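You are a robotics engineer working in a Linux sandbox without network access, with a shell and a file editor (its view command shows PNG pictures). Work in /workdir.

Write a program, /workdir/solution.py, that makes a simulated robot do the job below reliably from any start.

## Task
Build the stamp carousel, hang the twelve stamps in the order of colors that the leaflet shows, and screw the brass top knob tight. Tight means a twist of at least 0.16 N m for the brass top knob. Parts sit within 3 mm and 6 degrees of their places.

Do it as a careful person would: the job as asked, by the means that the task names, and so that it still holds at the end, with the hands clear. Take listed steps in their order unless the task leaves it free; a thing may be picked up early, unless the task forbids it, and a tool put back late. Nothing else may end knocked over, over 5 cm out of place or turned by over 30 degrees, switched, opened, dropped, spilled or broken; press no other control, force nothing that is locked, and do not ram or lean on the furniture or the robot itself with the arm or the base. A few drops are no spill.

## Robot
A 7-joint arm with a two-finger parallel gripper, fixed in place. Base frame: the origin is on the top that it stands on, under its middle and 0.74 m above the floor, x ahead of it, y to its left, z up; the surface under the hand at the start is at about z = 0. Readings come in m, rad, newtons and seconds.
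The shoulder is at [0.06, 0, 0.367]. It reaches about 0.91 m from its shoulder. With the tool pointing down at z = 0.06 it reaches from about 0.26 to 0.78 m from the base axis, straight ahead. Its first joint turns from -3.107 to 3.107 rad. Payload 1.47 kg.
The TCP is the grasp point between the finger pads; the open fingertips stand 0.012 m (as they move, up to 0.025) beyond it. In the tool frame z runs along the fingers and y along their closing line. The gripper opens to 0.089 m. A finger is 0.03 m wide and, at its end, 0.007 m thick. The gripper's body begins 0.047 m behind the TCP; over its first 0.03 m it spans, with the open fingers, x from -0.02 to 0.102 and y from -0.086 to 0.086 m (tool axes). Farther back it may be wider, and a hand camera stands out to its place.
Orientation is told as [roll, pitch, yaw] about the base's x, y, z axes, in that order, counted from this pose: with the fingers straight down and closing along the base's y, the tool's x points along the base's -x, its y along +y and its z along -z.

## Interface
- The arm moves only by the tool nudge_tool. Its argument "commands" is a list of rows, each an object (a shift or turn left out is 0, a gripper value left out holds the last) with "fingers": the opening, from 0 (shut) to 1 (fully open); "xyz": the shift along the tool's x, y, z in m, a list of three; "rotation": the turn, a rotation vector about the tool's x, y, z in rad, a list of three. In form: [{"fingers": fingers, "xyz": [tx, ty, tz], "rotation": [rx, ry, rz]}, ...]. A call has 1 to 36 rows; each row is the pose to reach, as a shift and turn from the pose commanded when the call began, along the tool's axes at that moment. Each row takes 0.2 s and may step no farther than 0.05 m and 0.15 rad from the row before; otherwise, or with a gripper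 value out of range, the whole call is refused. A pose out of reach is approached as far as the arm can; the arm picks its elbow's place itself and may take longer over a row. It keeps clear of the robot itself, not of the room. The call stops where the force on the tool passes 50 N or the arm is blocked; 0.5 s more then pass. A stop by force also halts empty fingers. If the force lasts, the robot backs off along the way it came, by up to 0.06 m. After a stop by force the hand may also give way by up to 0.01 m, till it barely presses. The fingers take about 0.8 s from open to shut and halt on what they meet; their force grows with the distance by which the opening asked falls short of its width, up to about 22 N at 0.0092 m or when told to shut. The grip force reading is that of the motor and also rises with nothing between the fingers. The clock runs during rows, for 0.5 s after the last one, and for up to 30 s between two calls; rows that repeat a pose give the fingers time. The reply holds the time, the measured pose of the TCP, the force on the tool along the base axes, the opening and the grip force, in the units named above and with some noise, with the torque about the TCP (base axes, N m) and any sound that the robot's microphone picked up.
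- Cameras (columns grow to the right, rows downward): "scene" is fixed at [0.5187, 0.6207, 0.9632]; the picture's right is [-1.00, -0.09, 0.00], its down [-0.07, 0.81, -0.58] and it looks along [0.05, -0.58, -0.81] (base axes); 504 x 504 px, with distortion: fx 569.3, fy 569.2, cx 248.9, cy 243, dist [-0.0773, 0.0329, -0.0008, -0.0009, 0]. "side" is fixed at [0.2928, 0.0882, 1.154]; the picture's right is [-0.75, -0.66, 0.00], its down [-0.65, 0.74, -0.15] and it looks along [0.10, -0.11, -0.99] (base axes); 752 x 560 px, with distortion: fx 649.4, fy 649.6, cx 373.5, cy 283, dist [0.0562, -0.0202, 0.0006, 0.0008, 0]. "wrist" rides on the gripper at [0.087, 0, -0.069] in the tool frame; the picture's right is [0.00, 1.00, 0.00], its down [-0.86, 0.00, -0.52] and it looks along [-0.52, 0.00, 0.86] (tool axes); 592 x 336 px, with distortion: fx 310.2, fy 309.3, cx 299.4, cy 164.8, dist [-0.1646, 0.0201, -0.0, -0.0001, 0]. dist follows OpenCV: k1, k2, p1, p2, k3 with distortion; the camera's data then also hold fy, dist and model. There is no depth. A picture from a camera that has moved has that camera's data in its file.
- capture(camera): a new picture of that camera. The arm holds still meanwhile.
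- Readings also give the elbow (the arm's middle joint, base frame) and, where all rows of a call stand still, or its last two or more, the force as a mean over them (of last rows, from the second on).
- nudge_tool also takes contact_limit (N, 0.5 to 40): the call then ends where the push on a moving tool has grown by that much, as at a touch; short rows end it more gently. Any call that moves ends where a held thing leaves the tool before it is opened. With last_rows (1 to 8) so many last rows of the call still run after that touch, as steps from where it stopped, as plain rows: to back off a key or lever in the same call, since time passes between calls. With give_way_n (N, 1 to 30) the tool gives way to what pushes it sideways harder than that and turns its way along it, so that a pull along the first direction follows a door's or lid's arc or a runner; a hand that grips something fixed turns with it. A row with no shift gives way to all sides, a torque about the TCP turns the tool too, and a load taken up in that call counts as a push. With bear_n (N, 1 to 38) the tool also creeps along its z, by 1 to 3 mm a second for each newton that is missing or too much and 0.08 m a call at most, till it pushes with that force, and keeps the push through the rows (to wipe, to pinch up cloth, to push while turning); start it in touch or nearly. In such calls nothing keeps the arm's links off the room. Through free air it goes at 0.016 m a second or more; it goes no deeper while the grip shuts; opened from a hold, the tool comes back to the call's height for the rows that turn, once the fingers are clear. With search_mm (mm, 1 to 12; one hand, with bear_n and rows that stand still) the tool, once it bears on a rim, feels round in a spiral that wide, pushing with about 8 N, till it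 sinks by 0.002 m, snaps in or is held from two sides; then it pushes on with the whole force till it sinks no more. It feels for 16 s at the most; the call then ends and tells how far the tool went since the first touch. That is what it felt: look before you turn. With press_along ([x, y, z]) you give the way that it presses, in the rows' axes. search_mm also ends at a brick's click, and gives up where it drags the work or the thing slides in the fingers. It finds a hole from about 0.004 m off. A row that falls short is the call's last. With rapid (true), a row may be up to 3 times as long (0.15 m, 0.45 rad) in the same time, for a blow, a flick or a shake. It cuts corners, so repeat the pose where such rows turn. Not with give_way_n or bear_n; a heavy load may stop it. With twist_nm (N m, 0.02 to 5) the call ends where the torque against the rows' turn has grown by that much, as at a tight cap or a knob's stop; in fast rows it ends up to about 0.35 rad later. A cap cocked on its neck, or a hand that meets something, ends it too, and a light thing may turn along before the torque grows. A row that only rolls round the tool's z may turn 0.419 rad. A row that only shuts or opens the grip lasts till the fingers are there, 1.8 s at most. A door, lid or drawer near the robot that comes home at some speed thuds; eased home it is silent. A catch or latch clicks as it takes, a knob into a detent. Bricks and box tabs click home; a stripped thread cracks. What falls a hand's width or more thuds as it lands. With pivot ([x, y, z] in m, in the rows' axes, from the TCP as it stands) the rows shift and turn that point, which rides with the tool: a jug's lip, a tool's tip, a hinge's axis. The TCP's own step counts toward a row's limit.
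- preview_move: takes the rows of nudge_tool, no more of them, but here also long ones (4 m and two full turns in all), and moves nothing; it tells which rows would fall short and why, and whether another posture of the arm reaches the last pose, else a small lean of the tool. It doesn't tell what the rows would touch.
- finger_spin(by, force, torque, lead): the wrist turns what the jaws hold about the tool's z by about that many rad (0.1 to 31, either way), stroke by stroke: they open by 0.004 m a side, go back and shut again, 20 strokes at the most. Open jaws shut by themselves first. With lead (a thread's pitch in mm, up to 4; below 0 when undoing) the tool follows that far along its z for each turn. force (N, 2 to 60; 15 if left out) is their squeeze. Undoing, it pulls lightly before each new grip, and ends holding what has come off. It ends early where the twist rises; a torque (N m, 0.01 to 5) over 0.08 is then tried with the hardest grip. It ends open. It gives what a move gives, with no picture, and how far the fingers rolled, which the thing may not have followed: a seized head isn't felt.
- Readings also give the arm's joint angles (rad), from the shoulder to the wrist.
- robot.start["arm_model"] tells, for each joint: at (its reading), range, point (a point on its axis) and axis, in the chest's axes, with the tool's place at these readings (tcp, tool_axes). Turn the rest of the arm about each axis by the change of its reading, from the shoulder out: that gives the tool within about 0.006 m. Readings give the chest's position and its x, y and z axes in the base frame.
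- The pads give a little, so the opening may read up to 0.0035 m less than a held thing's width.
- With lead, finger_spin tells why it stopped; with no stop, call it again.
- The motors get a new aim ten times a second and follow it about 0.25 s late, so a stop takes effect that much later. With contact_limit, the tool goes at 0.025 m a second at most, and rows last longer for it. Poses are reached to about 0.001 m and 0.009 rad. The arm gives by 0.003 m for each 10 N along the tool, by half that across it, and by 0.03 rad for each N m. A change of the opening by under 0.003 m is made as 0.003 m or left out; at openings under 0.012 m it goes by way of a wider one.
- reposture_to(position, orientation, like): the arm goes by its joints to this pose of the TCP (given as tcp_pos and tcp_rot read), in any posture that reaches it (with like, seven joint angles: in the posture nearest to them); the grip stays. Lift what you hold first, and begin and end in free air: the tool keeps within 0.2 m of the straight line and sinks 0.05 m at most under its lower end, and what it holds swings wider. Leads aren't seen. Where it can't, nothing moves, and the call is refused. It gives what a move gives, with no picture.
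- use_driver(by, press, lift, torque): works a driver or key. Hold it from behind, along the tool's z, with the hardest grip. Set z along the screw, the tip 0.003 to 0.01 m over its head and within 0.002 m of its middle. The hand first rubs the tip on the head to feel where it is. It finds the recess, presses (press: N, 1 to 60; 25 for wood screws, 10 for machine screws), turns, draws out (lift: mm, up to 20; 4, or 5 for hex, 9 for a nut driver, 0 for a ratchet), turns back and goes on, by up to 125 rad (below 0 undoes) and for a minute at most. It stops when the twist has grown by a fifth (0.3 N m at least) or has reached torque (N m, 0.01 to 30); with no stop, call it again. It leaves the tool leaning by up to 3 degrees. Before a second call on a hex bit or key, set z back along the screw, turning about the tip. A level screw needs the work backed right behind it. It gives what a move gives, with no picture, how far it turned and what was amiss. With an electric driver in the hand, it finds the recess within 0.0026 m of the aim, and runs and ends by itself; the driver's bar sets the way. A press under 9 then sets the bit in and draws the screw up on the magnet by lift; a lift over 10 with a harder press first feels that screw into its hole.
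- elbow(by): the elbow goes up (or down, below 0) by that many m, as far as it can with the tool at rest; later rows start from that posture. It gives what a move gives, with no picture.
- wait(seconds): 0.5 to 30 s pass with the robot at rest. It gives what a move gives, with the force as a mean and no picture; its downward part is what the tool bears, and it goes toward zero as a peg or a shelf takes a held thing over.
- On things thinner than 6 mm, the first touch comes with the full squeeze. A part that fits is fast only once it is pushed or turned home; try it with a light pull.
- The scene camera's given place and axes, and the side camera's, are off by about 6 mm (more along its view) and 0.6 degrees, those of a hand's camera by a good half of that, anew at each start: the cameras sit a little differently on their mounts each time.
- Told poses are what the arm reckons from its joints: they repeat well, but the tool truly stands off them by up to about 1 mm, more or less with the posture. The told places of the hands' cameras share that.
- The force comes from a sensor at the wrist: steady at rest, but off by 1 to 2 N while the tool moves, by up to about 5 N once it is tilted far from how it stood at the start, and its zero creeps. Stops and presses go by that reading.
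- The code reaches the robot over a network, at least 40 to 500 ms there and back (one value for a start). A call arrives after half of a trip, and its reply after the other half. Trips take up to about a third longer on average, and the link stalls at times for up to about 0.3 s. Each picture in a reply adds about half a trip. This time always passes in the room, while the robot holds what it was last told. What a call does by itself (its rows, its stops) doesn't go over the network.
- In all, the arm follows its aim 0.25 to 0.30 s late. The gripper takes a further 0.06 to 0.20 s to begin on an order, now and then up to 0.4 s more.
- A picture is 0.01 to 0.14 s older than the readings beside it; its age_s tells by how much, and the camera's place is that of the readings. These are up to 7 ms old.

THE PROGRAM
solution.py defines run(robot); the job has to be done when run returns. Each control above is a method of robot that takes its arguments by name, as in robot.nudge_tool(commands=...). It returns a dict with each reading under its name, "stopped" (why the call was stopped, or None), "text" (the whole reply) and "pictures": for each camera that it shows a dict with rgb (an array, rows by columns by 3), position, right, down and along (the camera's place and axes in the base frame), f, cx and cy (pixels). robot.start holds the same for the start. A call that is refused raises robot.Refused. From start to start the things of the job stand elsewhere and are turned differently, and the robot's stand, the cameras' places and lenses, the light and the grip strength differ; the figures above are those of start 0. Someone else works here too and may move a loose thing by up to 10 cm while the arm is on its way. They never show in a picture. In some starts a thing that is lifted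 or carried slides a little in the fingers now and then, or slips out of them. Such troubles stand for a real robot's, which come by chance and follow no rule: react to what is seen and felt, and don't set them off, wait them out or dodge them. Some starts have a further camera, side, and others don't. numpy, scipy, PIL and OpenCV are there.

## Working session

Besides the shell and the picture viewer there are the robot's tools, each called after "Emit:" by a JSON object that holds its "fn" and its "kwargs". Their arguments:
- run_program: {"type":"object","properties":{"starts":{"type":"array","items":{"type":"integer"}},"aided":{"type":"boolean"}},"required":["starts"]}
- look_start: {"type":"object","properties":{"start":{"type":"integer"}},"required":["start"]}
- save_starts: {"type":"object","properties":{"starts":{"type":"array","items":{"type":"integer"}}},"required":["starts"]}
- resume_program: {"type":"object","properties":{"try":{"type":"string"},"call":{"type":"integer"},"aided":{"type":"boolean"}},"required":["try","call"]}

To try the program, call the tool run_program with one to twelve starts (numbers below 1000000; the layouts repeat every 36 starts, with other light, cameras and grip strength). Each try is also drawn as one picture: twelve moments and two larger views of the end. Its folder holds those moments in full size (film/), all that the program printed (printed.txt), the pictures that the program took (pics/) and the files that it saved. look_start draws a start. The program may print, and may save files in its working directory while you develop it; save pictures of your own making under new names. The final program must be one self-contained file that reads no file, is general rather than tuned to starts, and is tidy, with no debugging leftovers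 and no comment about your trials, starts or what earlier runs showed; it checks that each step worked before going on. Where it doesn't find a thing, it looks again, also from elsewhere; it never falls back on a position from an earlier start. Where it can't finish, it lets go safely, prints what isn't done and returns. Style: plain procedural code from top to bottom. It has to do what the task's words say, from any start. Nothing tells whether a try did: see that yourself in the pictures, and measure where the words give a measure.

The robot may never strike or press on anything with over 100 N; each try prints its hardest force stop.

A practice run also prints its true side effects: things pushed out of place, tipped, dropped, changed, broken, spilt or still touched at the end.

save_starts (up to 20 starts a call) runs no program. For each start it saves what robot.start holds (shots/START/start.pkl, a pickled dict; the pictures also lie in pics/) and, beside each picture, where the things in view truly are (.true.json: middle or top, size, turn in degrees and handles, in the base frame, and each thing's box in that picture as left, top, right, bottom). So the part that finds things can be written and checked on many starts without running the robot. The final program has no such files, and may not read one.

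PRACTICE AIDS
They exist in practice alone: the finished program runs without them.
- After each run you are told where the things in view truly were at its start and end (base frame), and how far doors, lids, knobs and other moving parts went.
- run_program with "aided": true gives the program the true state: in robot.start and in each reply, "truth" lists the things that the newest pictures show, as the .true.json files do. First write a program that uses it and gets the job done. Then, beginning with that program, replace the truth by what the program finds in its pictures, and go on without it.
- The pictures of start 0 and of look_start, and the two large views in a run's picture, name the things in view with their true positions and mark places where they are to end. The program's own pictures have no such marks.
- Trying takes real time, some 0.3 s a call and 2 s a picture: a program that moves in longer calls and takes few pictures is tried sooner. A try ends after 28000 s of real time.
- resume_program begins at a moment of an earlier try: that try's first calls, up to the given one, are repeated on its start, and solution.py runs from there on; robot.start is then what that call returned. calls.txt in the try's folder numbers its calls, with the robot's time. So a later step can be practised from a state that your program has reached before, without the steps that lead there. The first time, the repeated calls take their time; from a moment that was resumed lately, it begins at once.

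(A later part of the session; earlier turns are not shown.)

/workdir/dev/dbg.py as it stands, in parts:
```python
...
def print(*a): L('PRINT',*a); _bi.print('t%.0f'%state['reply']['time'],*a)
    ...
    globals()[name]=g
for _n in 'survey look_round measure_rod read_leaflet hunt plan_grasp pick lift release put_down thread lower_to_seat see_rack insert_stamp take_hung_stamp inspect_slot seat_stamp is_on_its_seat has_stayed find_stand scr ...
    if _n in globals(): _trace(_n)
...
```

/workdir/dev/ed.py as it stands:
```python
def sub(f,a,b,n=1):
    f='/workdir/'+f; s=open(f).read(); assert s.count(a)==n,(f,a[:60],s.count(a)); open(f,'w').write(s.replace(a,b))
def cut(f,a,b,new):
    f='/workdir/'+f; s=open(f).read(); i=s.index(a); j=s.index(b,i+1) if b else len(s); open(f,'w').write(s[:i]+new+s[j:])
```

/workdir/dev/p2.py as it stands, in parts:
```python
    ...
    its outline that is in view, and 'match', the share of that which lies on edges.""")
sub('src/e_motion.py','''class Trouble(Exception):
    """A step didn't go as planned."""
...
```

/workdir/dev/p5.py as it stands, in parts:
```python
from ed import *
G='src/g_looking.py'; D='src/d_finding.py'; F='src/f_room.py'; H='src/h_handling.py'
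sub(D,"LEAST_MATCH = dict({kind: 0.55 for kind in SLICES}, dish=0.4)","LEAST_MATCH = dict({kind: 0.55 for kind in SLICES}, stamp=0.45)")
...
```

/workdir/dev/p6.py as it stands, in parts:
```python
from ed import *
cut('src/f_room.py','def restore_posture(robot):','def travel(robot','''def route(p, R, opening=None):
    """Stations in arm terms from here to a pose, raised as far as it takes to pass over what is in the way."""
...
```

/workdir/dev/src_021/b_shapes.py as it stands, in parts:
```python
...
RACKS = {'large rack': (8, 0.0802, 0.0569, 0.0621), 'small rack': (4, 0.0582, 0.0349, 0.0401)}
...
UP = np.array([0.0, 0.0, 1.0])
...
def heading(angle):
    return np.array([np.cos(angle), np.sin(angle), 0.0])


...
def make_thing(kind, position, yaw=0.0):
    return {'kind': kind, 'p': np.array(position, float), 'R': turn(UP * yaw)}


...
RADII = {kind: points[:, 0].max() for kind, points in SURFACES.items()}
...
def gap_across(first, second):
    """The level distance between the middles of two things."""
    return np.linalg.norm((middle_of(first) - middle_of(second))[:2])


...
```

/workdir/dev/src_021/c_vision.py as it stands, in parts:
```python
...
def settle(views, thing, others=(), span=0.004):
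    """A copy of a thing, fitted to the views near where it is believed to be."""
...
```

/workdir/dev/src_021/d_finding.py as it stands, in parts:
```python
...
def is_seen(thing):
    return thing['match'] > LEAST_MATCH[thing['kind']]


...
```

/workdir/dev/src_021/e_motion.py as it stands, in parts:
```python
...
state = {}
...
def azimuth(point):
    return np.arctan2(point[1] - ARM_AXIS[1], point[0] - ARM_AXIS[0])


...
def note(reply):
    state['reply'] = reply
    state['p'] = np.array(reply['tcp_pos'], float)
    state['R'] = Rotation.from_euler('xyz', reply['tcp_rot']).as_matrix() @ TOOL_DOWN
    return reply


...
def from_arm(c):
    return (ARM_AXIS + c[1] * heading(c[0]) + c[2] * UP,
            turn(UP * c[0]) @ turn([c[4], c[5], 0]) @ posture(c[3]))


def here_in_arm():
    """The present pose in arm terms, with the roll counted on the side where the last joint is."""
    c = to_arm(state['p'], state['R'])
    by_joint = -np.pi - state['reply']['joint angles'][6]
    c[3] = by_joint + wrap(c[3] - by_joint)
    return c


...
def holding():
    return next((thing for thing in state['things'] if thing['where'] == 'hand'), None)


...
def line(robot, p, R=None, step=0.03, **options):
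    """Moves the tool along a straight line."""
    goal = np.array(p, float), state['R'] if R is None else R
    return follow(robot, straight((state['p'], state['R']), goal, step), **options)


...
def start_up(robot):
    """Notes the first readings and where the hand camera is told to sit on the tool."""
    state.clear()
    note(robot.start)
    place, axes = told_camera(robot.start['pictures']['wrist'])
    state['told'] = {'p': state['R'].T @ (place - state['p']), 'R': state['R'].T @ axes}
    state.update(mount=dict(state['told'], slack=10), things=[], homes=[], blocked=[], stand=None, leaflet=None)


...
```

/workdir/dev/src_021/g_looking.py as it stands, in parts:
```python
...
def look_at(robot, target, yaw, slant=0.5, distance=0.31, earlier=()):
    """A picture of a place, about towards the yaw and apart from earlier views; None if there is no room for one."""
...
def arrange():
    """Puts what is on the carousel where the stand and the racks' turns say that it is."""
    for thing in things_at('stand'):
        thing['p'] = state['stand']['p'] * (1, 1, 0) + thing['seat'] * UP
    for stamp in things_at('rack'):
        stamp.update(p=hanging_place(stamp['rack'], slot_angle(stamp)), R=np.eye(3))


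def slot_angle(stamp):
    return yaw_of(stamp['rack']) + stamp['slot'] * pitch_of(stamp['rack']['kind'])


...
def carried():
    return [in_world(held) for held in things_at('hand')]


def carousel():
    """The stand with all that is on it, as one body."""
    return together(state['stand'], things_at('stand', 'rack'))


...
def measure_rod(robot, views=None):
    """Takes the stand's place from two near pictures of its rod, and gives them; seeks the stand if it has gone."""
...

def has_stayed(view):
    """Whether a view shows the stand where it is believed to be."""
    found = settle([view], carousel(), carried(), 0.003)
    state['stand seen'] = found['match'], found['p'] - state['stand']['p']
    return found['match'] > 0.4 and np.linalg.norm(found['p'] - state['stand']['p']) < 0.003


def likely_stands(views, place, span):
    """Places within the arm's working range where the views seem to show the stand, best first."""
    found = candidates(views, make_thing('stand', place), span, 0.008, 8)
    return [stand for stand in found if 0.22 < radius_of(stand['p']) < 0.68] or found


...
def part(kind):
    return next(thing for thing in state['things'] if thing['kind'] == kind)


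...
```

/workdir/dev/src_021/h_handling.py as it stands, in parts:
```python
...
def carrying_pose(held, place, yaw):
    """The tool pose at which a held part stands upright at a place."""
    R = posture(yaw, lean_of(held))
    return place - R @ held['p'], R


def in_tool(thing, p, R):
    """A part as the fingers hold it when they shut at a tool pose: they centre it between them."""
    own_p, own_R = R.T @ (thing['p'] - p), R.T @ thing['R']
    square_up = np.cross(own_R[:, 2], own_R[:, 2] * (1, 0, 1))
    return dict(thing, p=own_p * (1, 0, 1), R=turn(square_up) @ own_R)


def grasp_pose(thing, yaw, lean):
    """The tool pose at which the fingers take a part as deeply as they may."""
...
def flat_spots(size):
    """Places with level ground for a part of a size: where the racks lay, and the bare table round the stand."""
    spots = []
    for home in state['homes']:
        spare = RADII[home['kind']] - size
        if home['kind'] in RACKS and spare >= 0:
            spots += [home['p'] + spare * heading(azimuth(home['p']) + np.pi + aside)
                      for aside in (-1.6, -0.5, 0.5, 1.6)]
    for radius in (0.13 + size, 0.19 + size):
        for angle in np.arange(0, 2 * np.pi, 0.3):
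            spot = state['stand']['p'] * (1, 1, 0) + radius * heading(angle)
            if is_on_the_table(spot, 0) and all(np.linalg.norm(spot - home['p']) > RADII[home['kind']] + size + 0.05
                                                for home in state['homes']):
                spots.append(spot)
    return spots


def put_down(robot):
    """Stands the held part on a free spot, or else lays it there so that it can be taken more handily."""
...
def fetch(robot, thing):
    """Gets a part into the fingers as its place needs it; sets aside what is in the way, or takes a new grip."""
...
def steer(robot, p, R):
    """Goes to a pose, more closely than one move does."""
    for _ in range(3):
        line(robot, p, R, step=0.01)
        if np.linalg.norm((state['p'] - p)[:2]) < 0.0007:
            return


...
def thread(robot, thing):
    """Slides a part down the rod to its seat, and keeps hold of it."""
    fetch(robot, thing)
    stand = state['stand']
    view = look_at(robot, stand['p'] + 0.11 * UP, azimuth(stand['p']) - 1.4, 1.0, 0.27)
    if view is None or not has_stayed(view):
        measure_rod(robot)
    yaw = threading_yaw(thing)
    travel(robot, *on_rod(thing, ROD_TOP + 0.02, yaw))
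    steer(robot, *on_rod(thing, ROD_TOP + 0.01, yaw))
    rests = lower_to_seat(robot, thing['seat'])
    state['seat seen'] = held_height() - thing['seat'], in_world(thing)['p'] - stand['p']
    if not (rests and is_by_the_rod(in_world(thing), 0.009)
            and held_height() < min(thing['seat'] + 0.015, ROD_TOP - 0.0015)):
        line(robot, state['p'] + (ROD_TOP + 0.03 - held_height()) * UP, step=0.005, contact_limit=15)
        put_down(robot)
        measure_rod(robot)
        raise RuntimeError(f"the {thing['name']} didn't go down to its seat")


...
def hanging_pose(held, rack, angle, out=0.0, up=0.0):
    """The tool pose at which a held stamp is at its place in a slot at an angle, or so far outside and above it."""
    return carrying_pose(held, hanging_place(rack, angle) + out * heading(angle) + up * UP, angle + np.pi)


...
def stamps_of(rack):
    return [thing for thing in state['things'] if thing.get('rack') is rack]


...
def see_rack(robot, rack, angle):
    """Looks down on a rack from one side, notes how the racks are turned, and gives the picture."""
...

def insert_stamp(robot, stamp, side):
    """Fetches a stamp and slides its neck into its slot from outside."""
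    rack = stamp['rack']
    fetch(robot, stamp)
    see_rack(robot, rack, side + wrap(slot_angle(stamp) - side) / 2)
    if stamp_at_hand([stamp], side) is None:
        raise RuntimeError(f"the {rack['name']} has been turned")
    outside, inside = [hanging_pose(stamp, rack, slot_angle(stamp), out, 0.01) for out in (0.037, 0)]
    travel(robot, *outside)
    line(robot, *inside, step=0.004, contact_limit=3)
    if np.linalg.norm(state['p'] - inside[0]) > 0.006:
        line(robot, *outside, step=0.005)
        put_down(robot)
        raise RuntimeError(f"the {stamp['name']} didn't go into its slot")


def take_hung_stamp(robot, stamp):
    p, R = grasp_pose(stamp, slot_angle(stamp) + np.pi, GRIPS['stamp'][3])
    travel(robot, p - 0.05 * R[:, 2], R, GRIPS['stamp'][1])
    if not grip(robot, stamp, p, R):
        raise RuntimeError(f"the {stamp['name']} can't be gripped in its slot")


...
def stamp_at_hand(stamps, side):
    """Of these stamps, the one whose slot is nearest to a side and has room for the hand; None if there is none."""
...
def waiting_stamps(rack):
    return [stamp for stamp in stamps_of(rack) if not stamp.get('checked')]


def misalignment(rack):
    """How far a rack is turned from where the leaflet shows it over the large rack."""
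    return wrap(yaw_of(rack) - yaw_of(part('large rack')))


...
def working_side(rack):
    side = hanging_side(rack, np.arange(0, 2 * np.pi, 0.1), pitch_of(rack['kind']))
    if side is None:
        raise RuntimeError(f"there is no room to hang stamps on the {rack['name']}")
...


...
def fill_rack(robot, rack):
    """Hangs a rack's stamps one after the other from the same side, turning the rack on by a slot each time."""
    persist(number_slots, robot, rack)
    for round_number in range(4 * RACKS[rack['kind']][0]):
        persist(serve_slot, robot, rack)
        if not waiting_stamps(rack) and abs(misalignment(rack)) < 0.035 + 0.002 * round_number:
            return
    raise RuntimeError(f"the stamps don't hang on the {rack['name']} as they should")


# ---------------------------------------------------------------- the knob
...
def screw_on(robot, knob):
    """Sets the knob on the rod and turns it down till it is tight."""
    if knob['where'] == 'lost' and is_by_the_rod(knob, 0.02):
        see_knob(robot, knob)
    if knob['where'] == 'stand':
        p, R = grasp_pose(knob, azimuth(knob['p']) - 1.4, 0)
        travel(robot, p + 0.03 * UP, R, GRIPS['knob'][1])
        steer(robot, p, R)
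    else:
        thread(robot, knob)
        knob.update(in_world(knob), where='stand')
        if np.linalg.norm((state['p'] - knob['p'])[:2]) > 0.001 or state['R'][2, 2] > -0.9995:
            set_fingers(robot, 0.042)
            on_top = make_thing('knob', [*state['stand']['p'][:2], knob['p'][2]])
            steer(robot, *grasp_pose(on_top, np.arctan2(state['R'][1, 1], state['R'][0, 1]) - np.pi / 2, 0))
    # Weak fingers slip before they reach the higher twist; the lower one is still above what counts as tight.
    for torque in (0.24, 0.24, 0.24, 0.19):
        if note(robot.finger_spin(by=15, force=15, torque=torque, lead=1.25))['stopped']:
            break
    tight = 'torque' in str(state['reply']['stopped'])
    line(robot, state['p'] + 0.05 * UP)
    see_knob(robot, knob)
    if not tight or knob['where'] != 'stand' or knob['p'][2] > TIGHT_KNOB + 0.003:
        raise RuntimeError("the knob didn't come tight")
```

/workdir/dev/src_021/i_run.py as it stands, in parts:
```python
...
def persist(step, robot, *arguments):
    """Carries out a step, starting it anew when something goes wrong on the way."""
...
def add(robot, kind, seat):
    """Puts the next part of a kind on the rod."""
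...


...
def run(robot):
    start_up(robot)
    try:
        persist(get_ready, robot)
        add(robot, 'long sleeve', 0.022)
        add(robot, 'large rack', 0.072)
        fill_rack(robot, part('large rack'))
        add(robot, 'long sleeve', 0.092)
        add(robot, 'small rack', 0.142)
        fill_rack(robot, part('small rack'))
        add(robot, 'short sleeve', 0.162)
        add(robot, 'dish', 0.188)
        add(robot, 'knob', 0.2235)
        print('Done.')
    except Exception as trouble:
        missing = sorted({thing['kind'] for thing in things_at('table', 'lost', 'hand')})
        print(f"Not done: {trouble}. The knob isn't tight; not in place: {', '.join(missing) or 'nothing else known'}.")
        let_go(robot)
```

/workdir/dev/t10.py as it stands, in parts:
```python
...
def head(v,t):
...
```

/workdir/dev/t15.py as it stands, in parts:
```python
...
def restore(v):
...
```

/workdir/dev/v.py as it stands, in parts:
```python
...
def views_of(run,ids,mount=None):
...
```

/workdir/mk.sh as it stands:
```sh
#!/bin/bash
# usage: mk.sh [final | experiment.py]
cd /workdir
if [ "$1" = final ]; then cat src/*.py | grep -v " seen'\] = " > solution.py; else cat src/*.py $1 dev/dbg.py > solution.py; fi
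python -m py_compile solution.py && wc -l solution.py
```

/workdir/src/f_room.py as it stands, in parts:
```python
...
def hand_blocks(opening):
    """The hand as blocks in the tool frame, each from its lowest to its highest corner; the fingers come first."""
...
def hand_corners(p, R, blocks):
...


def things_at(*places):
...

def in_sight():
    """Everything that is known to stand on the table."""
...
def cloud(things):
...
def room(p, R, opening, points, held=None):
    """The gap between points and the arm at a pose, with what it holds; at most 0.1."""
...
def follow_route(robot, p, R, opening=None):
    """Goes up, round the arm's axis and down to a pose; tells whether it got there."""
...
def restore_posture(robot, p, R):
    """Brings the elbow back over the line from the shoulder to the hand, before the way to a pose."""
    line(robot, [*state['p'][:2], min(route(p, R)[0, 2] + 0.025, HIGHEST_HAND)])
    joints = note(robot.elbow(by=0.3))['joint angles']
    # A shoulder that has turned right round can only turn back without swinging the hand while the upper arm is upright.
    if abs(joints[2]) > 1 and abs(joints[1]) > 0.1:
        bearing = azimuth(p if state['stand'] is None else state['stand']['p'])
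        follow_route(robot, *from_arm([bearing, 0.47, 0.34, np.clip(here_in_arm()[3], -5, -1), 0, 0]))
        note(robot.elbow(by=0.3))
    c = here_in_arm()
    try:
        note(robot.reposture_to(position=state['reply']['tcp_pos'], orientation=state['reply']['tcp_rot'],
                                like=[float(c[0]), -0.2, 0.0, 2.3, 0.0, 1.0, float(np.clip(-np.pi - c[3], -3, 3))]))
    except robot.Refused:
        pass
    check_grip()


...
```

```bash
cd /workdir && for s in 23 17 59 110 28 45; do echo == $s; grep -B1 -E "elbow|repos|REFUSED" runs/023_start$s/log.txt | grep -v "^--" | sed -e 's/F \[[^]]*\] w [0-9.]*//; s/  */ /g' | cut -c1-170; done; grep -E "^[<>]" runs/023_start28/log.txt | cut -c1-200
```

```text
== 23
 [2] nudge1 t3 [0.4443, -0.1263, 0.3594] [0.0, 0.0, 0.0] q [-1.8, -0.9, 1.1, 2.1, 0.8, 1.5, 2.2]
 [3] elbow0 t4 [0.4451, -0.1263, 0.3596] [0.0, 0.0, 0.0] q [-1.2, -0.3, 0.8, 2.2, 0.3, 1.2, 2.6] out of reach, approached as far as the arm can: row 1
 [4] repos0 t6 [0.4448, -0.1263, 0.3597] [0.0, 0.0, 0.0] q [-0.3, -0.2, 0.0, 2.2, 0.0, 1.2, 2.8]
 [22] nudge2 t66 [0.3893, -0.1072, 0.2442] [-0.0, -0.06, 3.11] q [-1.1, -0.3, 0.7, 2.5, 0.3, 0.9, -0.5]
 [23] elbow0 t67 [0.3896, -0.1073, 0.2445] [-0.0, -0.06, 3.12] q [-0.8, -0.3, 0.5, 2.5, 0.2, 0.9, -0.4] out of reach, approached as far as the arm can: row 1
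 [24] repos0 t69 [0.3899, -0.1075, 0.2444] [-0.0, -0.06, 3.12] q [-0.2, -0.3, -0.1, 2.5, -0.0, 0.9, -0.2]
== 17
 [2] nudge1 t2 [0.4528, -0.0004, 0.3599] [0.0, 0.0, 0.0] q [-1.6, 0.9, 2.1, 2.2, -0.8, 1.5, -2.5]
 [3] elbow0 t4 [0.453, -0.0004, 0.3597] [0.0, -0.0, 0.0] q [-2.4, 0.4, 2.5, 2.2, -0.2, 1.2, -3.0] out of reach, approached as far as the arm can: row 1
 [4] nudge9 t6 [0.5247, 0.068, 0.3402] [-0.0, 0.0, -0.85] q [-2.3, 0.0, 2.4, 2.0, -0.0, 1.1, -2.1]
 [5] elbow0 t7 [0.5245, 0.0682, 0.3406] [-0.0, 0.0, -0.85] q [-2.3, 0.0, 2.4, 2.0, -0.0, 1.1, -2.1] out of reach, approached as far as the arm can: row 1
 [6] repos0 t11 [0.5246, 0.0684, 0.3412] [-0.0, 0.0, -0.85] q [-2.3, 0.0, 2.4, 2.0, -0.0, 1.1, -2.1]
 [9] nudge1 t13 [0.5501, 0.0718, 0.3595] [0.0, -0.17, -0.64] q [-2.2, 0.0, 2.4, 2.0, -0.2, 1.0, -2.2]
 [10] elbow0 t14 [0.5501, 0.0718, 0.3596] [0.0, -0.17, -0.64] q [-2.2, 0.0, 2.4, 2.0, -0.2, 1.0, -2.2] out of reach, approached as far as the arm can: row 1
 [11] repos0 t18 [0.5501, 0.0717, 0.3596] [0.0, -0.17, -0.64] q [-2.9, 0.0, 3.1, 2.0, -0.1, 1.0, -2.2]
 [14] nudge1 t23 [0.5505, 0.0717, 0.3596] [-0.0, -0.16, -2.21] q [-2.3, -0.2, 2.5, 1.7, 0.0, 1.4, -0.8]
 [15] elbow0 t24 [0.5504, 0.0717, 0.3597] [-0.0, -0.16, -2.21] q [-2.3, -0.2, 2.5, 1.7, 0.0, 1.4, -0.8] out of reach, approached as far as the arm can: row 1
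 [16] nudge3 t25 [0.5243, 0.0685, 0.3399] [-0.0, -0.0, -2.21] q [-2.3, 0.0, 2.4, 2.0, -0.0, 1.1, -0.8]
 [17] elbow0 t26 [0.5246, 0.0683, 0.3401] [-0.0, -0.0, -2.21] q [-2.3, 0.0, 2.4, 2.0, -0.0, 1.1, -0.8] out of reach, approached as far as the arm can: row 1
 [18] repos0 t30 [0.5243, 0.0683, 0.3404] [-0.0, -0.0, -2.21] q [-2.3, 0.0, 2.4, 2.0, -0.0, 1.1, -0.8]
 [21] nudge1 t34 [0.5497, 0.0719, 0.3612] [0.0, -0.17, 2.5] q [-2.3, -0.2, 2.3, 1.7, 0.3, 1.4, 0.6]
 [22] elbow0 t35 [0.5498, 0.0719, 0.3611] [0.0, -0.17, 2.5] q [-2.3, -0.2, 2.3, 1.7, 0.3, 1.4, 0.6] out of reach, approached as far as the arm can: row 1
 [23] nudge3 t36 [0.5254, 0.0686, 0.3392] [0.0, 0.0, 2.5] q [-2.2, 0.0, 2.3, 2.0, -0.0, 1.1, 0.8]
 [24] elbow0 t37 [0.5258, 0.0683, 0.3395] [0.0, 0.0, 2.5] q [-2.2, 0.0, 2.3, 2.0, -0.0, 1.1, 0.8] out of reach, approached as far as the arm can: row 1
 [25] repos0 t40 [0.5257, 0.0683, 0.3403] [0.0, 0.0, 2.5] q [-2.2, 0.0, 2.3, 2.0, -0.0, 1.1, 0.8]
 [28] nudge1 t61 [0.5503, 0.0722, 0.3599] [0.0, -0.17, 0.93] q [-2.1, 0.0, 2.2, 2.0, 0.1, 1.0, 2.3]
 [29] elbow0 t62 [0.5503, 0.0722, 0.3599] [0.0, -0.17, 0.93] q [-2.1, 0.0, 2.2, 2.0, 0.1, 1.0, 2.3] out of reach, approached as far as the arm can: row 1
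 [30] repos0 t65 [0.5499, 0.0721, 0.3598] [-0.0, -0.17, 0.93] q [-0.0, -0.0, 0.1, 2.0, 0.1, 1.0, 2.2]
 [35] nudge1 t76 [0.7114, 0.2573, 0.2368] [0.0, -0.05, -0.8] q [0.1, 1.1, 0.8, 0.9, -0.7, 1.4, -1.7]
 [36] elbow0 t78 [0.7118, 0.2569, 0.2367] [0.0, -0.05, -0.8] q [0.2, 1.0, 0.3, 0.9, -0.3, 1.3, -1.8] out of reach, approached as far as the arm can: row 1
 [37] repos0 t79 [0.712, 0.2565, 0.2365] [0.0, -0.05, -0.8] q [0.4, 0.9, -0.0, 0.9, -0.0, 1.3, -2.0]
== 59
 [2] nudge1 t2 [0.4882, -0.0102, 0.3595] [0.0, 0.0, -0.0] q [-1.6, 0.8, 1.9, 2.1, -0.7, 1.4, -2.6]
 [3] elbow0 t3 [0.4881, -0.0104, 0.3593] [0.0, 0.0, -0.0] q [-2.2, 0.3, 2.2, 2.1, -0.2, 1.2, -3.0] out of reach, approached as far as the arm can: row 1
 [4] nudge8 t6 [0.5136, 0.1237, 0.3407] [-0.0, 0.0, -0.73] q [-2.0, 0.0, 2.3, 2.0, -0.0, 1.1, -2.1]
 [5] elbow0 t6 [0.5135, 0.1233, 0.3408] [-0.0, 0.0, -0.73] q [-2.0, 0.0, 2.3, 2.0, -0.0, 1.1, -2.1] out of reach, approached as far as the arm can: row 1
 [6] repos0 t10 [0.5133, 0.1229, 0.3405] [-0.0, 0.0, -0.73] q [-2.0, 0.0, 2.2, 2.0, -0.0, 1.1, -2.1]
 [9] nudge1 t12 [0.5028, 0.1204, 0.3591] [0.0, -0.17, -0.52] q [-1.9, 0.2, 2.3, 2.1, -0.3, 1.1, -2.1]
 [10] elbow0 t13 [0.5027, 0.1204, 0.3592] [0.0, -0.17, -0.52] q [-1.9, 0.2, 2.3, 2.1, -0.3, 1.1, -2.1] out of reach, approached as far as the arm can: row 1
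 [11] nudge5 t15 [0.5134, 0.1229, 0.3402] [-0.0, 0.0, -0.73] q [-1.9, 0.0, 2.2, 2.0, -0.0, 1.1, -2.1]
 [12] elbow0 t16 [0.5133, 0.1233, 0.3404] [0.0, 0.0, -0.73] q [-1.9, 0.0, 2.2, 2.0, -0.0, 1.1, -2.1] out of reach, approached as far as the arm can: row 1
 [13] repos0 t19 [0.5132, 0.1233, 0.3407] [0.0, 0.0, -0.73] q [-1.9, 0.0, 2.2, 2.0, -0.0, 1.1, -2.1]
 [16] nudge1 t23 [0.502, 0.1204, 0.3597] [0.0, -0.17, -2.09] q [-1.9, -0.1, 2.2, 1.9, -0.1, 1.3, -0.7]
 [17] elbow0 t24 [0.502, 0.1204, 0.3598] [0.0, -0.17, -2.09] q [-1.9, -0.1, 2.2, 1.9, -0.1, 1.3, -0.7] out of reach, approached as far as the arm can: row 1
 [18] repos0 t27 [0.5026, 0.1206, 0.3595] [0.0, -0.17, -2.09] q [0.2, 0.0, 0.1, 1.9, -0.1, 1.3, -0.7]
 [27] nudge1 t62 [0.6404, 0.3051, 0.2363] [0.0, -0.06, -0.7] q [-0.0, 0.9, 0.8, 1.3, -0.7, 1.3, -1.6]
 [28] elbow0 t63 [0.6407, 0.3049, 0.2367] [0.0, -0.06, -0.7] q [0.3, 0.7, 0.3, 1.3, -0.3, 1.1, -1.8] out of reach, approached as far as the arm can: row 1
 [29] repos0 t64 [0.6409, 0.3047, 0.2371] [0.0, -0.05, -0.7] q [0.5, 0.7, 0.0, 1.3, -0.1, 1.1, -1.9]
== 110
 [2] nudge1 t3 [0.4545, -0.0899, 0.3591] [0.0, 0.0, 0.0] q [-1.8, -0.9, 1.1, 2.1, 0.8, 1.5, 2.2]
 [3] elbow0 t4 [0.4538, -0.0902, 0.3585] [0.0, 0.0, 0.0] q [-1.0, -0.3, 0.7, 2.2, 0.2, 1.2, 2.7] out of reach, approached as far as the arm can: row 1
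 [4] repos0 t6 [0.4536, -0.0903, 0.3585] [-0.0, 0.0, 0.0] q [-0.2, -0.2, 0.0, 2.2, -0.0, 1.2, 2.9]
 [7] nudge1 t14 [0.3185, -0.3359, 0.3603] [-0.0, -0.17, -1.7] q [0.1, -0.4, -0.8, 2.2, -0.5, 1.1, -2.0]
 [8] elbow0 t16 [0.3184, -0.336, 0.3602] [-0.0, -0.17, -1.7] q [-0.1, -0.3, -0.7, 2.2, -0.4, 1.1, -2.0] out of reach, approached as far as the arm can: row 1
 [9] repos0 t17 [0.3184, -0.3357, 0.3597] [-0.0, -0.17, -1.7] q [-0.9, -0.3, 0.0, 2.2, -0.1, 1.0, -2.2]
 [20] nudge1 t54 [0.5829, -0.3067, 0.2368] [-0.0, -0.06, -1.72] q [-1.3, 0.8, 1.0, 1.5, -0.8, 1.2, -1.5]
 [21] elbow0 t56 [0.5834, -0.3057, 0.2369] [-0.0, -0.05, -1.72] q [-0.6, 0.5, 0.1, 1.6, -0.1, 1.0, -1.9] out of reach, approached as far as the arm can: row 1
 [22] repos0 t57 [0.5836, -0.306, 0.2368] [-0.0, -0.05, -1.72] q [-0.5, 0.5, 0.0, 1.6, -0.1, 1.0, -1.9]
== 28
 [2] nudge1 t2 [0.4517, 0.1003, 0.3601] [0.0, 0.0, -0.0] q [1.6, -0.7, -1.1, 2.2, -0.6, 1.4, -2.4]
 [3] elbow0 t4 [0.4516, 0.1006, 0.3599] [0.0, 0.0, 0.0] q [0.8, -0.3, -0.5, 2.2, -0.1, 1.2, -2.8] out of reach, approached as far as the arm can: row 1
 [4] repos0 t5 [0.4516, 0.1007, 0.36] [0.0, 0.0, -0.0] q [0.3, -0.2, -0.0, 2.2, -0.0, 1.2, -2.9]
 [17] nudge1 t45 [0.6257, 0.2428, 0.2361] [-0.0, -0.06, -0.78] q [-0.2, 0.8, 0.9, 1.5, -0.7, 1.2, -1.6]
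 [18] elbow0 t46 [0.626, 0.243, 0.2358] [-0.0, -0.06, -0.78] q [0.1, 0.6, 0.5, 1.5, -0.4, 1.1, -1.7] out of reach, approached as far as the arm can: row 1
 [19] repos0 t48 [0.6262, 0.2427, 0.2369] [-0.01, -0.06, -0.78] q [0.4, 0.6, -0.0, 1.5, -0.1, 1.0, -1.9]
== 45
 [14] nudge1 t47 [0.5705, 0.2418, 0.2376] [0.0, -0.06, -0.75] q [-0.5, 0.9, 1.3, 1.7, -1.0, 1.3, -1.3]
 [15] elbow0 t49 [0.5709, 0.2422, 0.2371] [0.0, -0.06, -0.75] q [-0.1, 0.5, 0.6, 1.8, -0.4, 1.0, -1.7] out of reach, approached as far as the arm can: row 1
 [16] repos0 t51 [0.5708, 0.2417, 0.2371] [0.0, -0.06, -0.75] q [0.5, 0.4, 0.0, 1.8, -0.1, 0.9, -1.9]
> survey
>> look_round
>>> restore_posture [0.502 0.032 0.36 ]
>> restore_posture [ 0.3611 -0.1245  0.2114]
>> measure_rod
>>> find_stand 1
<<< find_stand True
<< measure_rod  rod seen: 0.9192 0.9192 [-0.  0.  0.] [0.5699 0.0118 0.    ]
```

```bash
cd /workdir && head -32 runs/023_start17/calls.txt | tr '\n' ';'; ls runs/023_start17/film; grep -m3 repos runs/023_start17/log.txt | cut -c1-300
```

```text
1 1.1 s nudge_tool;2 2.2 s nudge_tool;3 3.8 s elbow;4 6.2 s nudge_tool;5 7.1 s elbow;6 10.7 s reposture_to;7 12.1 s nudge_tool;8 12.1 s capture;9 13.0 s nudge_tool;10 13.9 s elbow;11 18.1 s reposture_to;12 22.0 s nudge_tool;13 22.1 s capture;14 23.0 s nudge_tool;15 23.9 s elbow;16 25.1 s nudge_tool;17 25.9 s elbow;18 29.6 s reposture_to;19 32.8 s nudge_tool;20 32.9 s capture;21 33.7 s nudge_tool;22 34.6 s elbow;23 35.9 s nudge_tool;24 36.8 s elbow;25 40.1 s reposture_to;26 43.3 s nudge_tool;27 43.4 s capture;28 61.3 s nudge_tool;29 62.2 s elbow;30 65.4 s reposture_to;31 67.8 s nudge_tool;32 67.9 s capture;00_0s.png
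01_6s.png
02_12s.png
03_24s.png
04_30s.png
05_36s.png
06_43s.png
07_61s.png
08_68s.png
09_82s.png
10_88s.png
11_91s.png
   [6] repos0 t11 [0.5246, 0.0684, 0.3412] [-0.0, 0.0, -0.85] F [0.2, 0.0, 0.0] w 0.0887 q [-2.3, 0.0, 2.4, 2.0, -0.0, 1.1, -2.1]
   [11] repos0 t18 [0.5501, 0.0717, 0.3596] [0.0, -0.17, -0.64] F [0.0, 0.0, 0.0] w 0.0887 q [-2.9, 0.0, 3.1, 2.0, -0.1, 1.0, -2.2]
   [18] repos0 t30 [0.5243, 0.0683, 0.3404] [-0.0, -0.0, -2.21] F [0.1, 0.1, 0.0] w 0.0887 q [-2.3, 0.0, 2.4, 2.0, -0.0, 1.1, -0.8]
```

View /workdir/runs/023_start17/film.png

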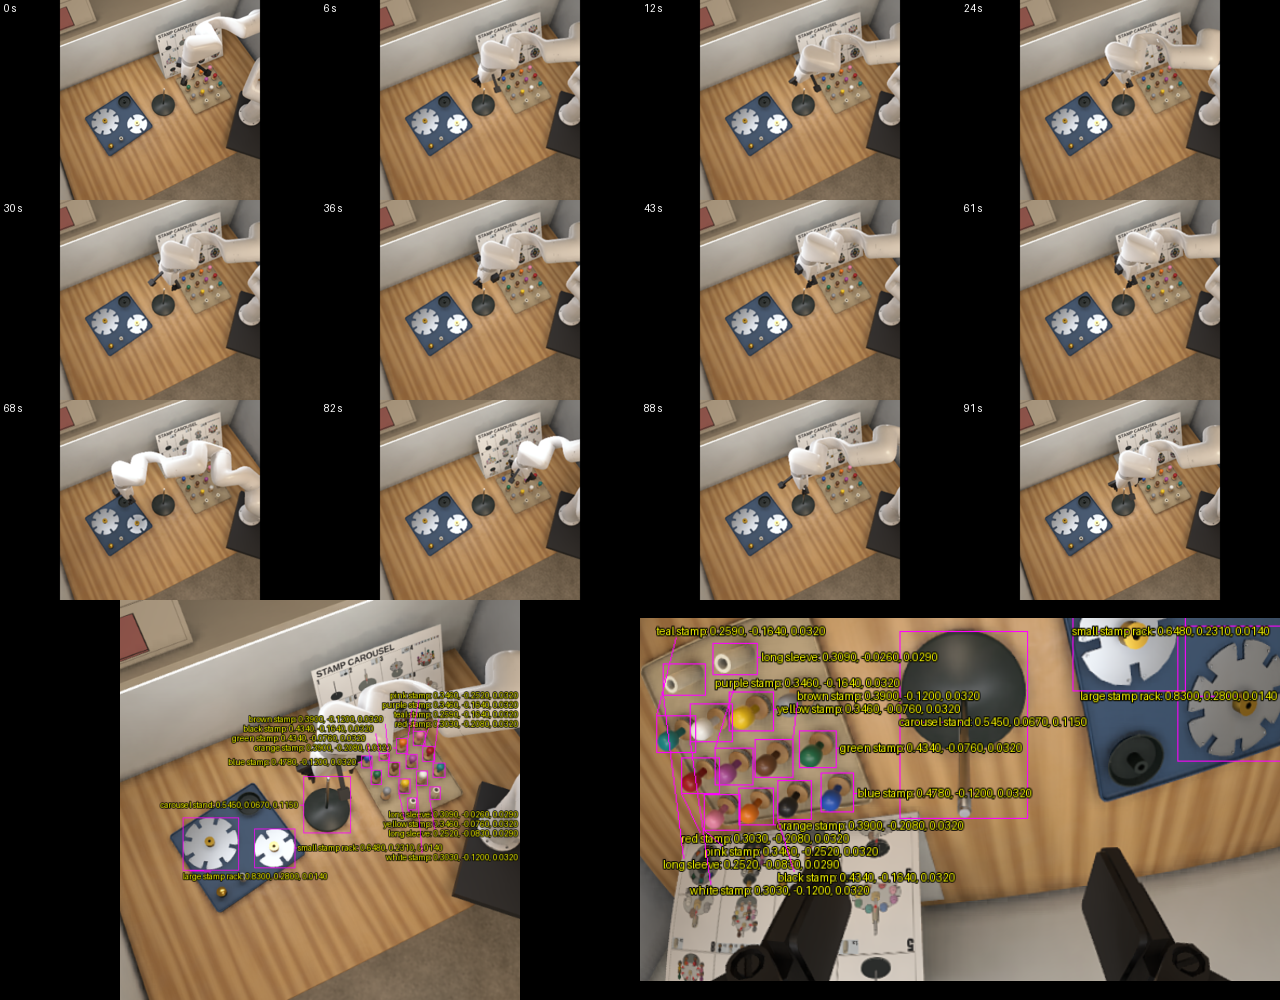

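```bash
cd /workdir && cat > dev/e24.py <<'E'


# ---- experiment: ways to unwind the shoulder
def run(robot):
    start_up(robot)
    J=lambda: np.round(state['reply']['joint angles'],2)
    def rep(like,tag):
        t=state['reply']['time']
        try: note(robot.reposture_to(position=state['reply']['tcp_pos'],orientation=state['reply']['tcp_rot'],like=[float(v) for v in like]))
        except robot.Refused: print(tag,'refused'); return
        print(tag,'%.1fs'%(state['reply']['time']-t),J(),state['reply']['stopped'] or '')
    line(robot,[*state['p'][:2],0.33]); note(robot.elbow(by=0.3))
    first=state['reply']['joint angles'][0]
    for radius,steps in ((0.47,5),(0.455,1),(0.44,1),(0.42,1),(0.49,1),(0.44,4)):
        follow_route(robot,*from_arm([0.2,radius,0.33,-1.2,0,0])); note(robot.elbow(by=0.3))
        c=here_in_arm(); q=np.array(state['reply']['joint angles']); print('radius',radius,J())
        goal=np.array([c[0],-0.2,0,2.3,0,1,-np.pi-c[3]]) if abs(q[2])>1 else np.array([c[0]-2.5,0.2,2.5,2.3,0,1,-np.pi-c[3]])
        for like in np.linspace(q,goal,steps+1)[1:]: rep(like,'  ->')
E
./mk.sh dev/e24.py
```

```text
1965 solution.py
```

Emit:
{"fn": "run_program", "kwargs": {"starts": [17], "aided": true}}

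```text
start 17: the program ran to its end; ended at 51 s after 27 calls; force stops 0; side effects: none; picture: runs/024_start17/film.png
truly, at the start (base frame, m): carousel stand middle [0.545, 0.067, 0.115], turned -139.0 degrees; long sleeve middle [0.309, -0.026, 0.029], turned -135.0 degrees; large stamp rack middle [0.83, 0.28, 0.014], turned -124.0 degrees; red stamp middle [0.303, -0.208, 0.032], turned -135.0 degrees; orange stamp middle [0.39, -0.208, 0.032], turned -135.0 degrees; yellow stamp middle [0.346, -0.076, 0.032], turned -135.0 degrees; green stamp middle [0.434, -0.076, 0.032], turned -135.0 degrees; teal stamp middle [0.259, -0.164, 0.032], turned -135.0 degrees; blue stamp middle [0.478, -0.12, 0.032], turned -135.0 degrees; purple stamp middle [0.346, -0.164, 0.032], turned -135.0 degrees; pink stamp middle [0.346, -0.252, 0.032], turned -135.0 degrees; long sleeve middle [0.252, -0.083, 0.029], turned -135.0 degrees; small stamp rack middle [0.648, 0.231, 0.014], turned -124.0 degrees; black stamp middle [0.434, -0.164, 0.032], turned -135.0 degrees; white stamp middle [0.303, -0.12, 0.032], turned -135.0 degrees; brown stamp middle [0.39, -0.12, 0.032], turned -135.0 degrees
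truly, at the end (base frame, m): carousel stand middle [0.545, 0.067, 0.115], turned -139.0 degrees; long sleeve middle [0.309, -0.026, 0.029], turned -135.0 degrees; large stamp rack middle [0.83, 0.28, 0.014], turned -124.0 degrees; red stamp middle [0.303, -0.208, 0.032], turned -135.0 degrees; orange stamp middle [0.39, -0.208, 0.032], turned -135.0 degrees; yellow stamp middle [0.346, -0.076, 0.032], turned -135.0 degrees; green stamp middle [0.434, -0.076, 0.032], turned -135.0 degrees; teal stamp middle [0.259, -0.164, 0.032], turned -135.0 degrees; blue stamp middle [0.478, -0.12, 0.032], turned -135.0 degrees; purple stamp middle [0.346, -0.164, 0.032], turned -135.0 degrees; pink stamp middle [0.346, -0.252, 0.032], turned -135.0 degrees; long sleeve middle [0.252, -0.083, 0.029], turned -135.0 degrees; small stamp rack middle [0.648, 0.231, 0.014], turned -124.0 degrees; black stamp middle [0.434, -0.164, 0.032], turned -135.0 degrees; white stamp middle [0.303, -0.12, 0.032], turned -135.0 degrees; brown stamp middle [0.39, -0.12, 0.032], turned -135.0 degrees
t6 radius 0.47 [-2.34 -0.    2.54  2.03  0.    1.11 -1.95]
t7   -> 1.4s [-2.34 -0.    2.54  2.03  0.    1.11 -1.95] 
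t10   -> 2.3s [-2.88 -0.    3.08  2.03  0.    1.12 -1.94] 
t13   -> 3.1s [-2.88 -0.    3.08  2.02  0.    1.12 -1.94] 
t17   -> 4.6s [-2.88 -0.    3.08  2.02  0.    1.12 -1.94] 
t21   -> 4.2s [-2.88 -0.    3.08  2.02  0.    1.12 -1.94] 
t24 radius 0.455 [-2.86  0.05  3.06  2.08 -0.    1.11 -1.94]
t28   -> 4.1s [-0.   -0.05  0.2   2.08  0.01  1.11 -1.95] 
t30 radius 0.44 [-0.   -0.1   0.2   2.14  0.03  1.1  -1.96]
t33   -> 3.2s [-2.14  0.13  2.37  2.13 -0.1   1.1  -1.86] 
t34 radius 0.42 [-2.13  0.23  2.38  2.2  -0.17  1.11 -1.81]
t38   -> 3.5s [ 0.19 -0.16  0.01  2.2   0.    1.1  -1.95] 
t40 radius 0.49 [ 0.19  0.06  0.01  1.96  0.    1.12 -1.95]
t43   -> 3.4s [-2.15 -0.09  2.33  1.96  0.08  1.12 -2.  ] 
t45 radius 0.44 [-2.09  0.14  2.33  2.14 -0.12  1.1  -1.85]
t46   -> 1.3s [-1.58  0.34  1.9   2.13 -0.35  1.15 -1.66] 
t48   -> 1.7s [-0.92 -0.2   1.06  2.13  0.2   1.11 -2.1 ] 
t50   -> 1.5s [-0.28 -0.11  0.46  2.14  0.06  1.09 -1.99] 
t51   -> 1.4s [ 0.28 -0.1  -0.08  2.14 -0.    1.09 -1.94]
```

```bash
cd /workdir/dev && cat > p7.py <<'E'
from ed import *
cut('src/f_room.py',"    joints = note(robot.elbow","    c = here_in_arm()\n    try",'''    if abs(note(robot.elbow(by=0.3))['joint angles'][2]) > 1.2:
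        # A shoulder that has turned right round swings the hand as it turns back, least so with the upper arm upright.
        bearing = azimuth(p if state['stand'] is None else state['stand']['p'])
        follow_route(robot, *from_arm([bearing, 0.453, 0.34, np.clip(here_in_arm()[3], -5, -1), 0, 0]))
        note(robot.elbow(by=0.3))
''')
cut('src/g_looking.py','def has_stayed(view):','def likely_stands','''def has_stayed(robot):
    """Whether the stand is seen where it is believed to be, from one side or else from another."""
    stand, views = state['stand'], []
    for roll in (-1.4, -0.6):
        view = look_at(robot, stand['p'] + 0.11 * UP, azimuth(stand['p']) + roll, 1.0, 0.27, views)
        if view is not None:
            views.append(view)
            found = settle([view], carousel(), carried(), 0.003)
            state[str(roll) + ' stand seen'] = found['match'], found['p'] - stand['p']
            if found['match'] > 0.4 and np.linalg.norm(found['p'] - stand['p']) < 0.003:
                return True
    return False


''')
sub('src/h_handling.py','''    view = look_at(robot, stand['p'] + 0.11 * UP, azimuth(stand['p']) - 1.4, 1.0, 0.27)
    if view is None or not has_stayed(view):
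        measure_rod(robot)
''','''    if stand['where'] == 'lost' or not has_stayed(robot):
        stand['where'] = 'lost'
        if RADII[thing['kind']] > 0.03:
            put_down(robot)
        measure_rod(robot)
        fetch(robot, thing)
''')
sub('src/h_handling.py','''    """Slides a part down the rod to its seat, and keeps hold of it."""''','''    """Slides a part down the rod to its seat and keeps hold of it; a wide part is set down to seek a moved stand."""''')
sub('src/h_handling.py','''    for radius in (0.13 + size, 0.19 + size):''','''    for radius in (0.13 + size, 0.19 + size) if state['stand']['where'] == 'table' else ():''')
sub('src/h_handling.py','''        line(robot, p, R, step=0.01)
        if np.linalg.norm((state['p'] - p)[:2]) < 0.0007:
''','''        if not line(robot, p, R, step=0.005, contact_limit=8) or np.linalg.norm((state['p'] - p)[:2]) < 0.0007:
''')
sub('src/h_handling.py','''    """Goes to a pose, more closely than one move does."""''','''    """Goes to a pose, more closely than one move does, unless something is in the way."""''')
E
python p7.py && cd .. && grep -n "GRIPS\['stamp'\]\|GRIPS\[.*\]\[3\]\|best_lean" src/*.py; grep -h "stand seen" runs/019_*/log.txt runs/02[01]_*/log.txt | sed -e 's/.*stand seen: //' | tr -d '[]' | awk '{d=sqrt($2*$2+$3*$3); printf "%.4f %s\n", d,$1}' | sort -rn | head -20
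```

```text
src/h_handling.py:57:    width, opening, _, best_lean = GRIPS[thing['kind']]
src/h_handling.py:58:    yaws, leans = azimuth(thing['p']) - np.arange(0.3, 5.6, 0.15), best_lean + 0.05 * np.arange(-32, 20)
src/h_handling.py:69:                unfit = (2 * abs(lean_of(held) - best_lean) + 6 * (not suits(held, 0.08))
src/h_handling.py:357:    held = in_tool(stamp, *grasp_pose(stamp, 0, GRIPS['stamp'][3]))
src/h_handling.py:436:    p, R = grasp_pose(stamp, slot_angle(stamp) + np.pi, GRIPS['stamp'][3])
src/h_handling.py:437:    travel(robot, p - 0.05 * R[:, 2], R, GRIPS['stamp'][1])
0.0042 0.0483
0.0036 0.6718
0.0032 0.9250
0.0031 0.7041
0.0028 0.5789
0.0027 0.8765
0.0025 0.3461
0.0024 0.7146
0.0024 0.5648
0.0024 0.5005
0.0023 0.5913
0.0023 0.5866
0.0022 0.6215
0.0021 0.7184
0.0021 0.3019
0.0020 0.8859
0.0020 0.6906
0.0020 0.5353
0.0019 0.7016
0.0019 0.6591
```

```bash
cd /workdir/dev && cat > t49.py <<'E'
from t15 import *
v=views_of('019_start100',(1,))[0]
import glob
n=len(glob.glob('runs/019_start100/v*.pkl')); v=views_of('019_start100',(n,))[0]; restore(v)
print([(t['name'],t['where']) for t in state['things'] if t['where'] not in('stand','rack')])
state['reply']={'gripper_width':0.04}
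for kind in RACKS:
    rack=part(kind); above=[t for t in things_at('stand') if t['seat']>rack['seat']]+[s for s in things_at('rack') if s['rack']['seat']>rack['seat']]
    for lean in np.arange(0.3,0.95,0.1):
        st=make_thing('stamp',np.zeros(3)); held=in_tool(st,*grasp_pose(st,0,lean)); out=[]
        for up in (0,0.01):
            out.append(min(room(*hanging_pose(held,rack,a,0,up),0.04,cloud(above)) for a in np.arange(0,1.6,0.1)))
        p,R=hanging_pose(held,rack,0.0); 
        out.append(min(min(room(p-0.05*R[:,2]+h*UP,R,0.04,cloud(above)) for h in np.arange(0,0.15,0.01)) for p,R in [hanging_pose(held,rack,a) for a in np.arange(0,1.6,0.1)]))
        out.append(min(min(room(p+h*UP,R,0.024,cloud(above)) for h in np.arange(0,0.15,0.01)) for p,R in [hanging_pose(held,rack,a,0.037,0.01) for a in np.arange(0,1.6,0.1)]))
        print(kind,'%.1f'%lean,np.array(out), hand_corners(*carrying_pose(held,np.zeros(3),0),hand_blocks(0.0234)[:2])[:,2].min())
E
python t49.py
```

```text
[]
large rack 0.3 [0.0008 0.     0.0042 0.0238] 0.03849999999999999
large rack 0.4 [0.0015 0.     0.0084 0.0233] 0.038500000000000006
large rack 0.5 [0.0021 0.     0.0125 0.0229] 0.0385
large rack 0.6 [0.0025 0.     0.0167 0.023 ] 0.038500000000000006
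large rack 0.7 [0.0028 0.     0.0209 0.0144] 0.03850000000000001
large rack 0.8 [0.0031 0.     0.0186 0.0027] 0.038499999999999986
large rack 0.9 [-0.0186 -0.0121  0.0057 -0.0077] 0.03850000000000002
small rack 0.3 [0.002  0.0009 0.0061 0.0227] 0.03849999999999999
small rack 0.4 [0.0046 0.002  0.0097 0.0218] 0.038500000000000006
small rack 0.5 [0.0071 0.0031 0.0133 0.0215] 0.0385
small rack 0.6 [0.0083 0.0033 0.017  0.0219] 0.038500000000000006
small rack 0.7 [0.0092 0.0034 0.0207 0.0222] 0.03850000000000001
small rack 0.8 [0.0101 0.0035 0.0246 0.0227] 0.038499999999999986
small rack 0.9 [0.0108 0.0035 0.0286 0.0237] 0.03850000000000002
```

```bash
cd /workdir/dev && cat > p8.py <<'E'
from ed import *
sub('src/h_handling.py','''def insert_stamp(robot, stamp, side):''','''def check_stamps(robot, top_rack):
    """Looks at the racks from all round; a hung stamp whose slot is seen without it counts as lost."""
    views = [see_rack(robot, top_rack, azimuth(top_rack['p']) + np.pi + roll) for roll in (-0.9, -2.8, -4.7)]
    for stamp in things_at('rack'):
        others = [thing for thing in in_sight() if thing is not stamp]
        heads = [settle([view], make_thing('head', stamp['p']), others) for view in views]
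        state[stamp['name'] + ' hung seen'] = [np.array([head['shown'], head['match'], gap_across(head, stamp)]) for head in heads]
        if (any(head['shown'] > 0.5 for head in heads)
                and not any(is_seen(head) and gap_across(head, stamp) < 0.004 for head in heads)):
            stamp.update(where='lost', checked=False)


def insert_stamp(robot, stamp, side):''')
sub('src/h_handling.py','''        if not waiting_stamps(rack) and abs(misalignment(rack)) < 0.035 + 0.002 * round_number:
            return
''','''        if not waiting_stamps(rack) and abs(misalignment(rack)) < 0.035 + 0.002 * round_number:
            persist(check_stamps, robot, rack)
            if not waiting_stamps(rack):
                return
''')
sub('src/h_handling.py','''        raise RuntimeError("the knob didn't come tight")''','''        raise RuntimeError("the knob didn't come tight")
    state['tight'] = True''')
sub('src/i_run.py','''        add(robot, 'knob', 0.2235)
        print('Done.')
    except Exception as trouble:
        missing = sorted({thing['kind'] for thing in things_at('table', 'lost', 'hand')})
        print(f"Not done: {trouble}. The knob isn't tight; not in place: {', '.join(missing) or 'nothing else known'}.")
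''','''        add(robot, 'knob', 0.2235)
        persist(check_stamps, robot, part('small rack'))
        if things_at('lost'):
            raise RuntimeError('a stamp has left its slot')
        print('Done.')
    except Exception as trouble:
        missing = sorted({thing['kind'] for thing in things_at('table', 'lost', 'hand')})
        print(f"Not done: {trouble}. Not in place: {', '.join(missing) or 'no part that was found'}. "
              f"The knob {'is' if state['tight'] else 'is not'} tight.")
''')
sub('src/e_motion.py','''    state.update(mount=dict(state['told'], slack=10), things=[], homes=[], blocked=[], stand=None, leaflet=None)''','''    state['mount'] = dict(state['told'], slack=10)
    state.update(things=[], homes=[], blocked=[], stand=None, leaflet=None, tight=False)''')
sub('dev/dbg.py',"restore_posture let_go'","restore_posture let_go check_stamps'")
E
python p8.py && cat > e25.py <<'E'


# ---- experiment: the hand itself shifts the stand, or takes a hung stamp out, to practise the checks
_CAP=420
_MORE=['fetch','part_in_the_way']
_inj={}
_mode=lambda: int(round(_inj.setdefault('x',state['homes'][0]['p'][0])*1e3))%3
_has_stayed0,_check0=has_stayed,check_stamps
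def has_stayed(robot):
    kind=holding()['kind']
    if kind==('large rack','small rack','dish')[_mode()] and 'moved' not in _inj:
        _inj['moved']=True
        state['stand']['p']=state['stand']['p']+0.02*heading(_inj['x']*977); arrange()
        print('BELIEF SHIFTED with',kind)
    return _has_stayed0(robot)
def check_stamps(robot,rack):
    if rack['kind']==('small rack','large rack','none')[_mode()] and 'out' not in _inj:
        _inj['out']=True
        s=stamp_at_hand(stamps_of(rack),working_side(rack)+0.3); print('TAKE OUT',s['name'])
        take_hung_stamp(robot,s)
        line(robot,*hanging_pose(s,rack,slot_angle(s),0,0.01),step=0.004); line(robot,*hanging_pose(s,rack,slot_angle(s),0.037,0.01),step=0.004)
        put_down(robot); print('now at',s['p'])
        s.update(where='rack',checked=True); arrange()
    return _check0(robot,rack)
E
cd .. && ./mk.sh dev/e25.py && python dev/names.py
```

```text
1999 solution.py
undefined set()
unused {'_MORE'}
```

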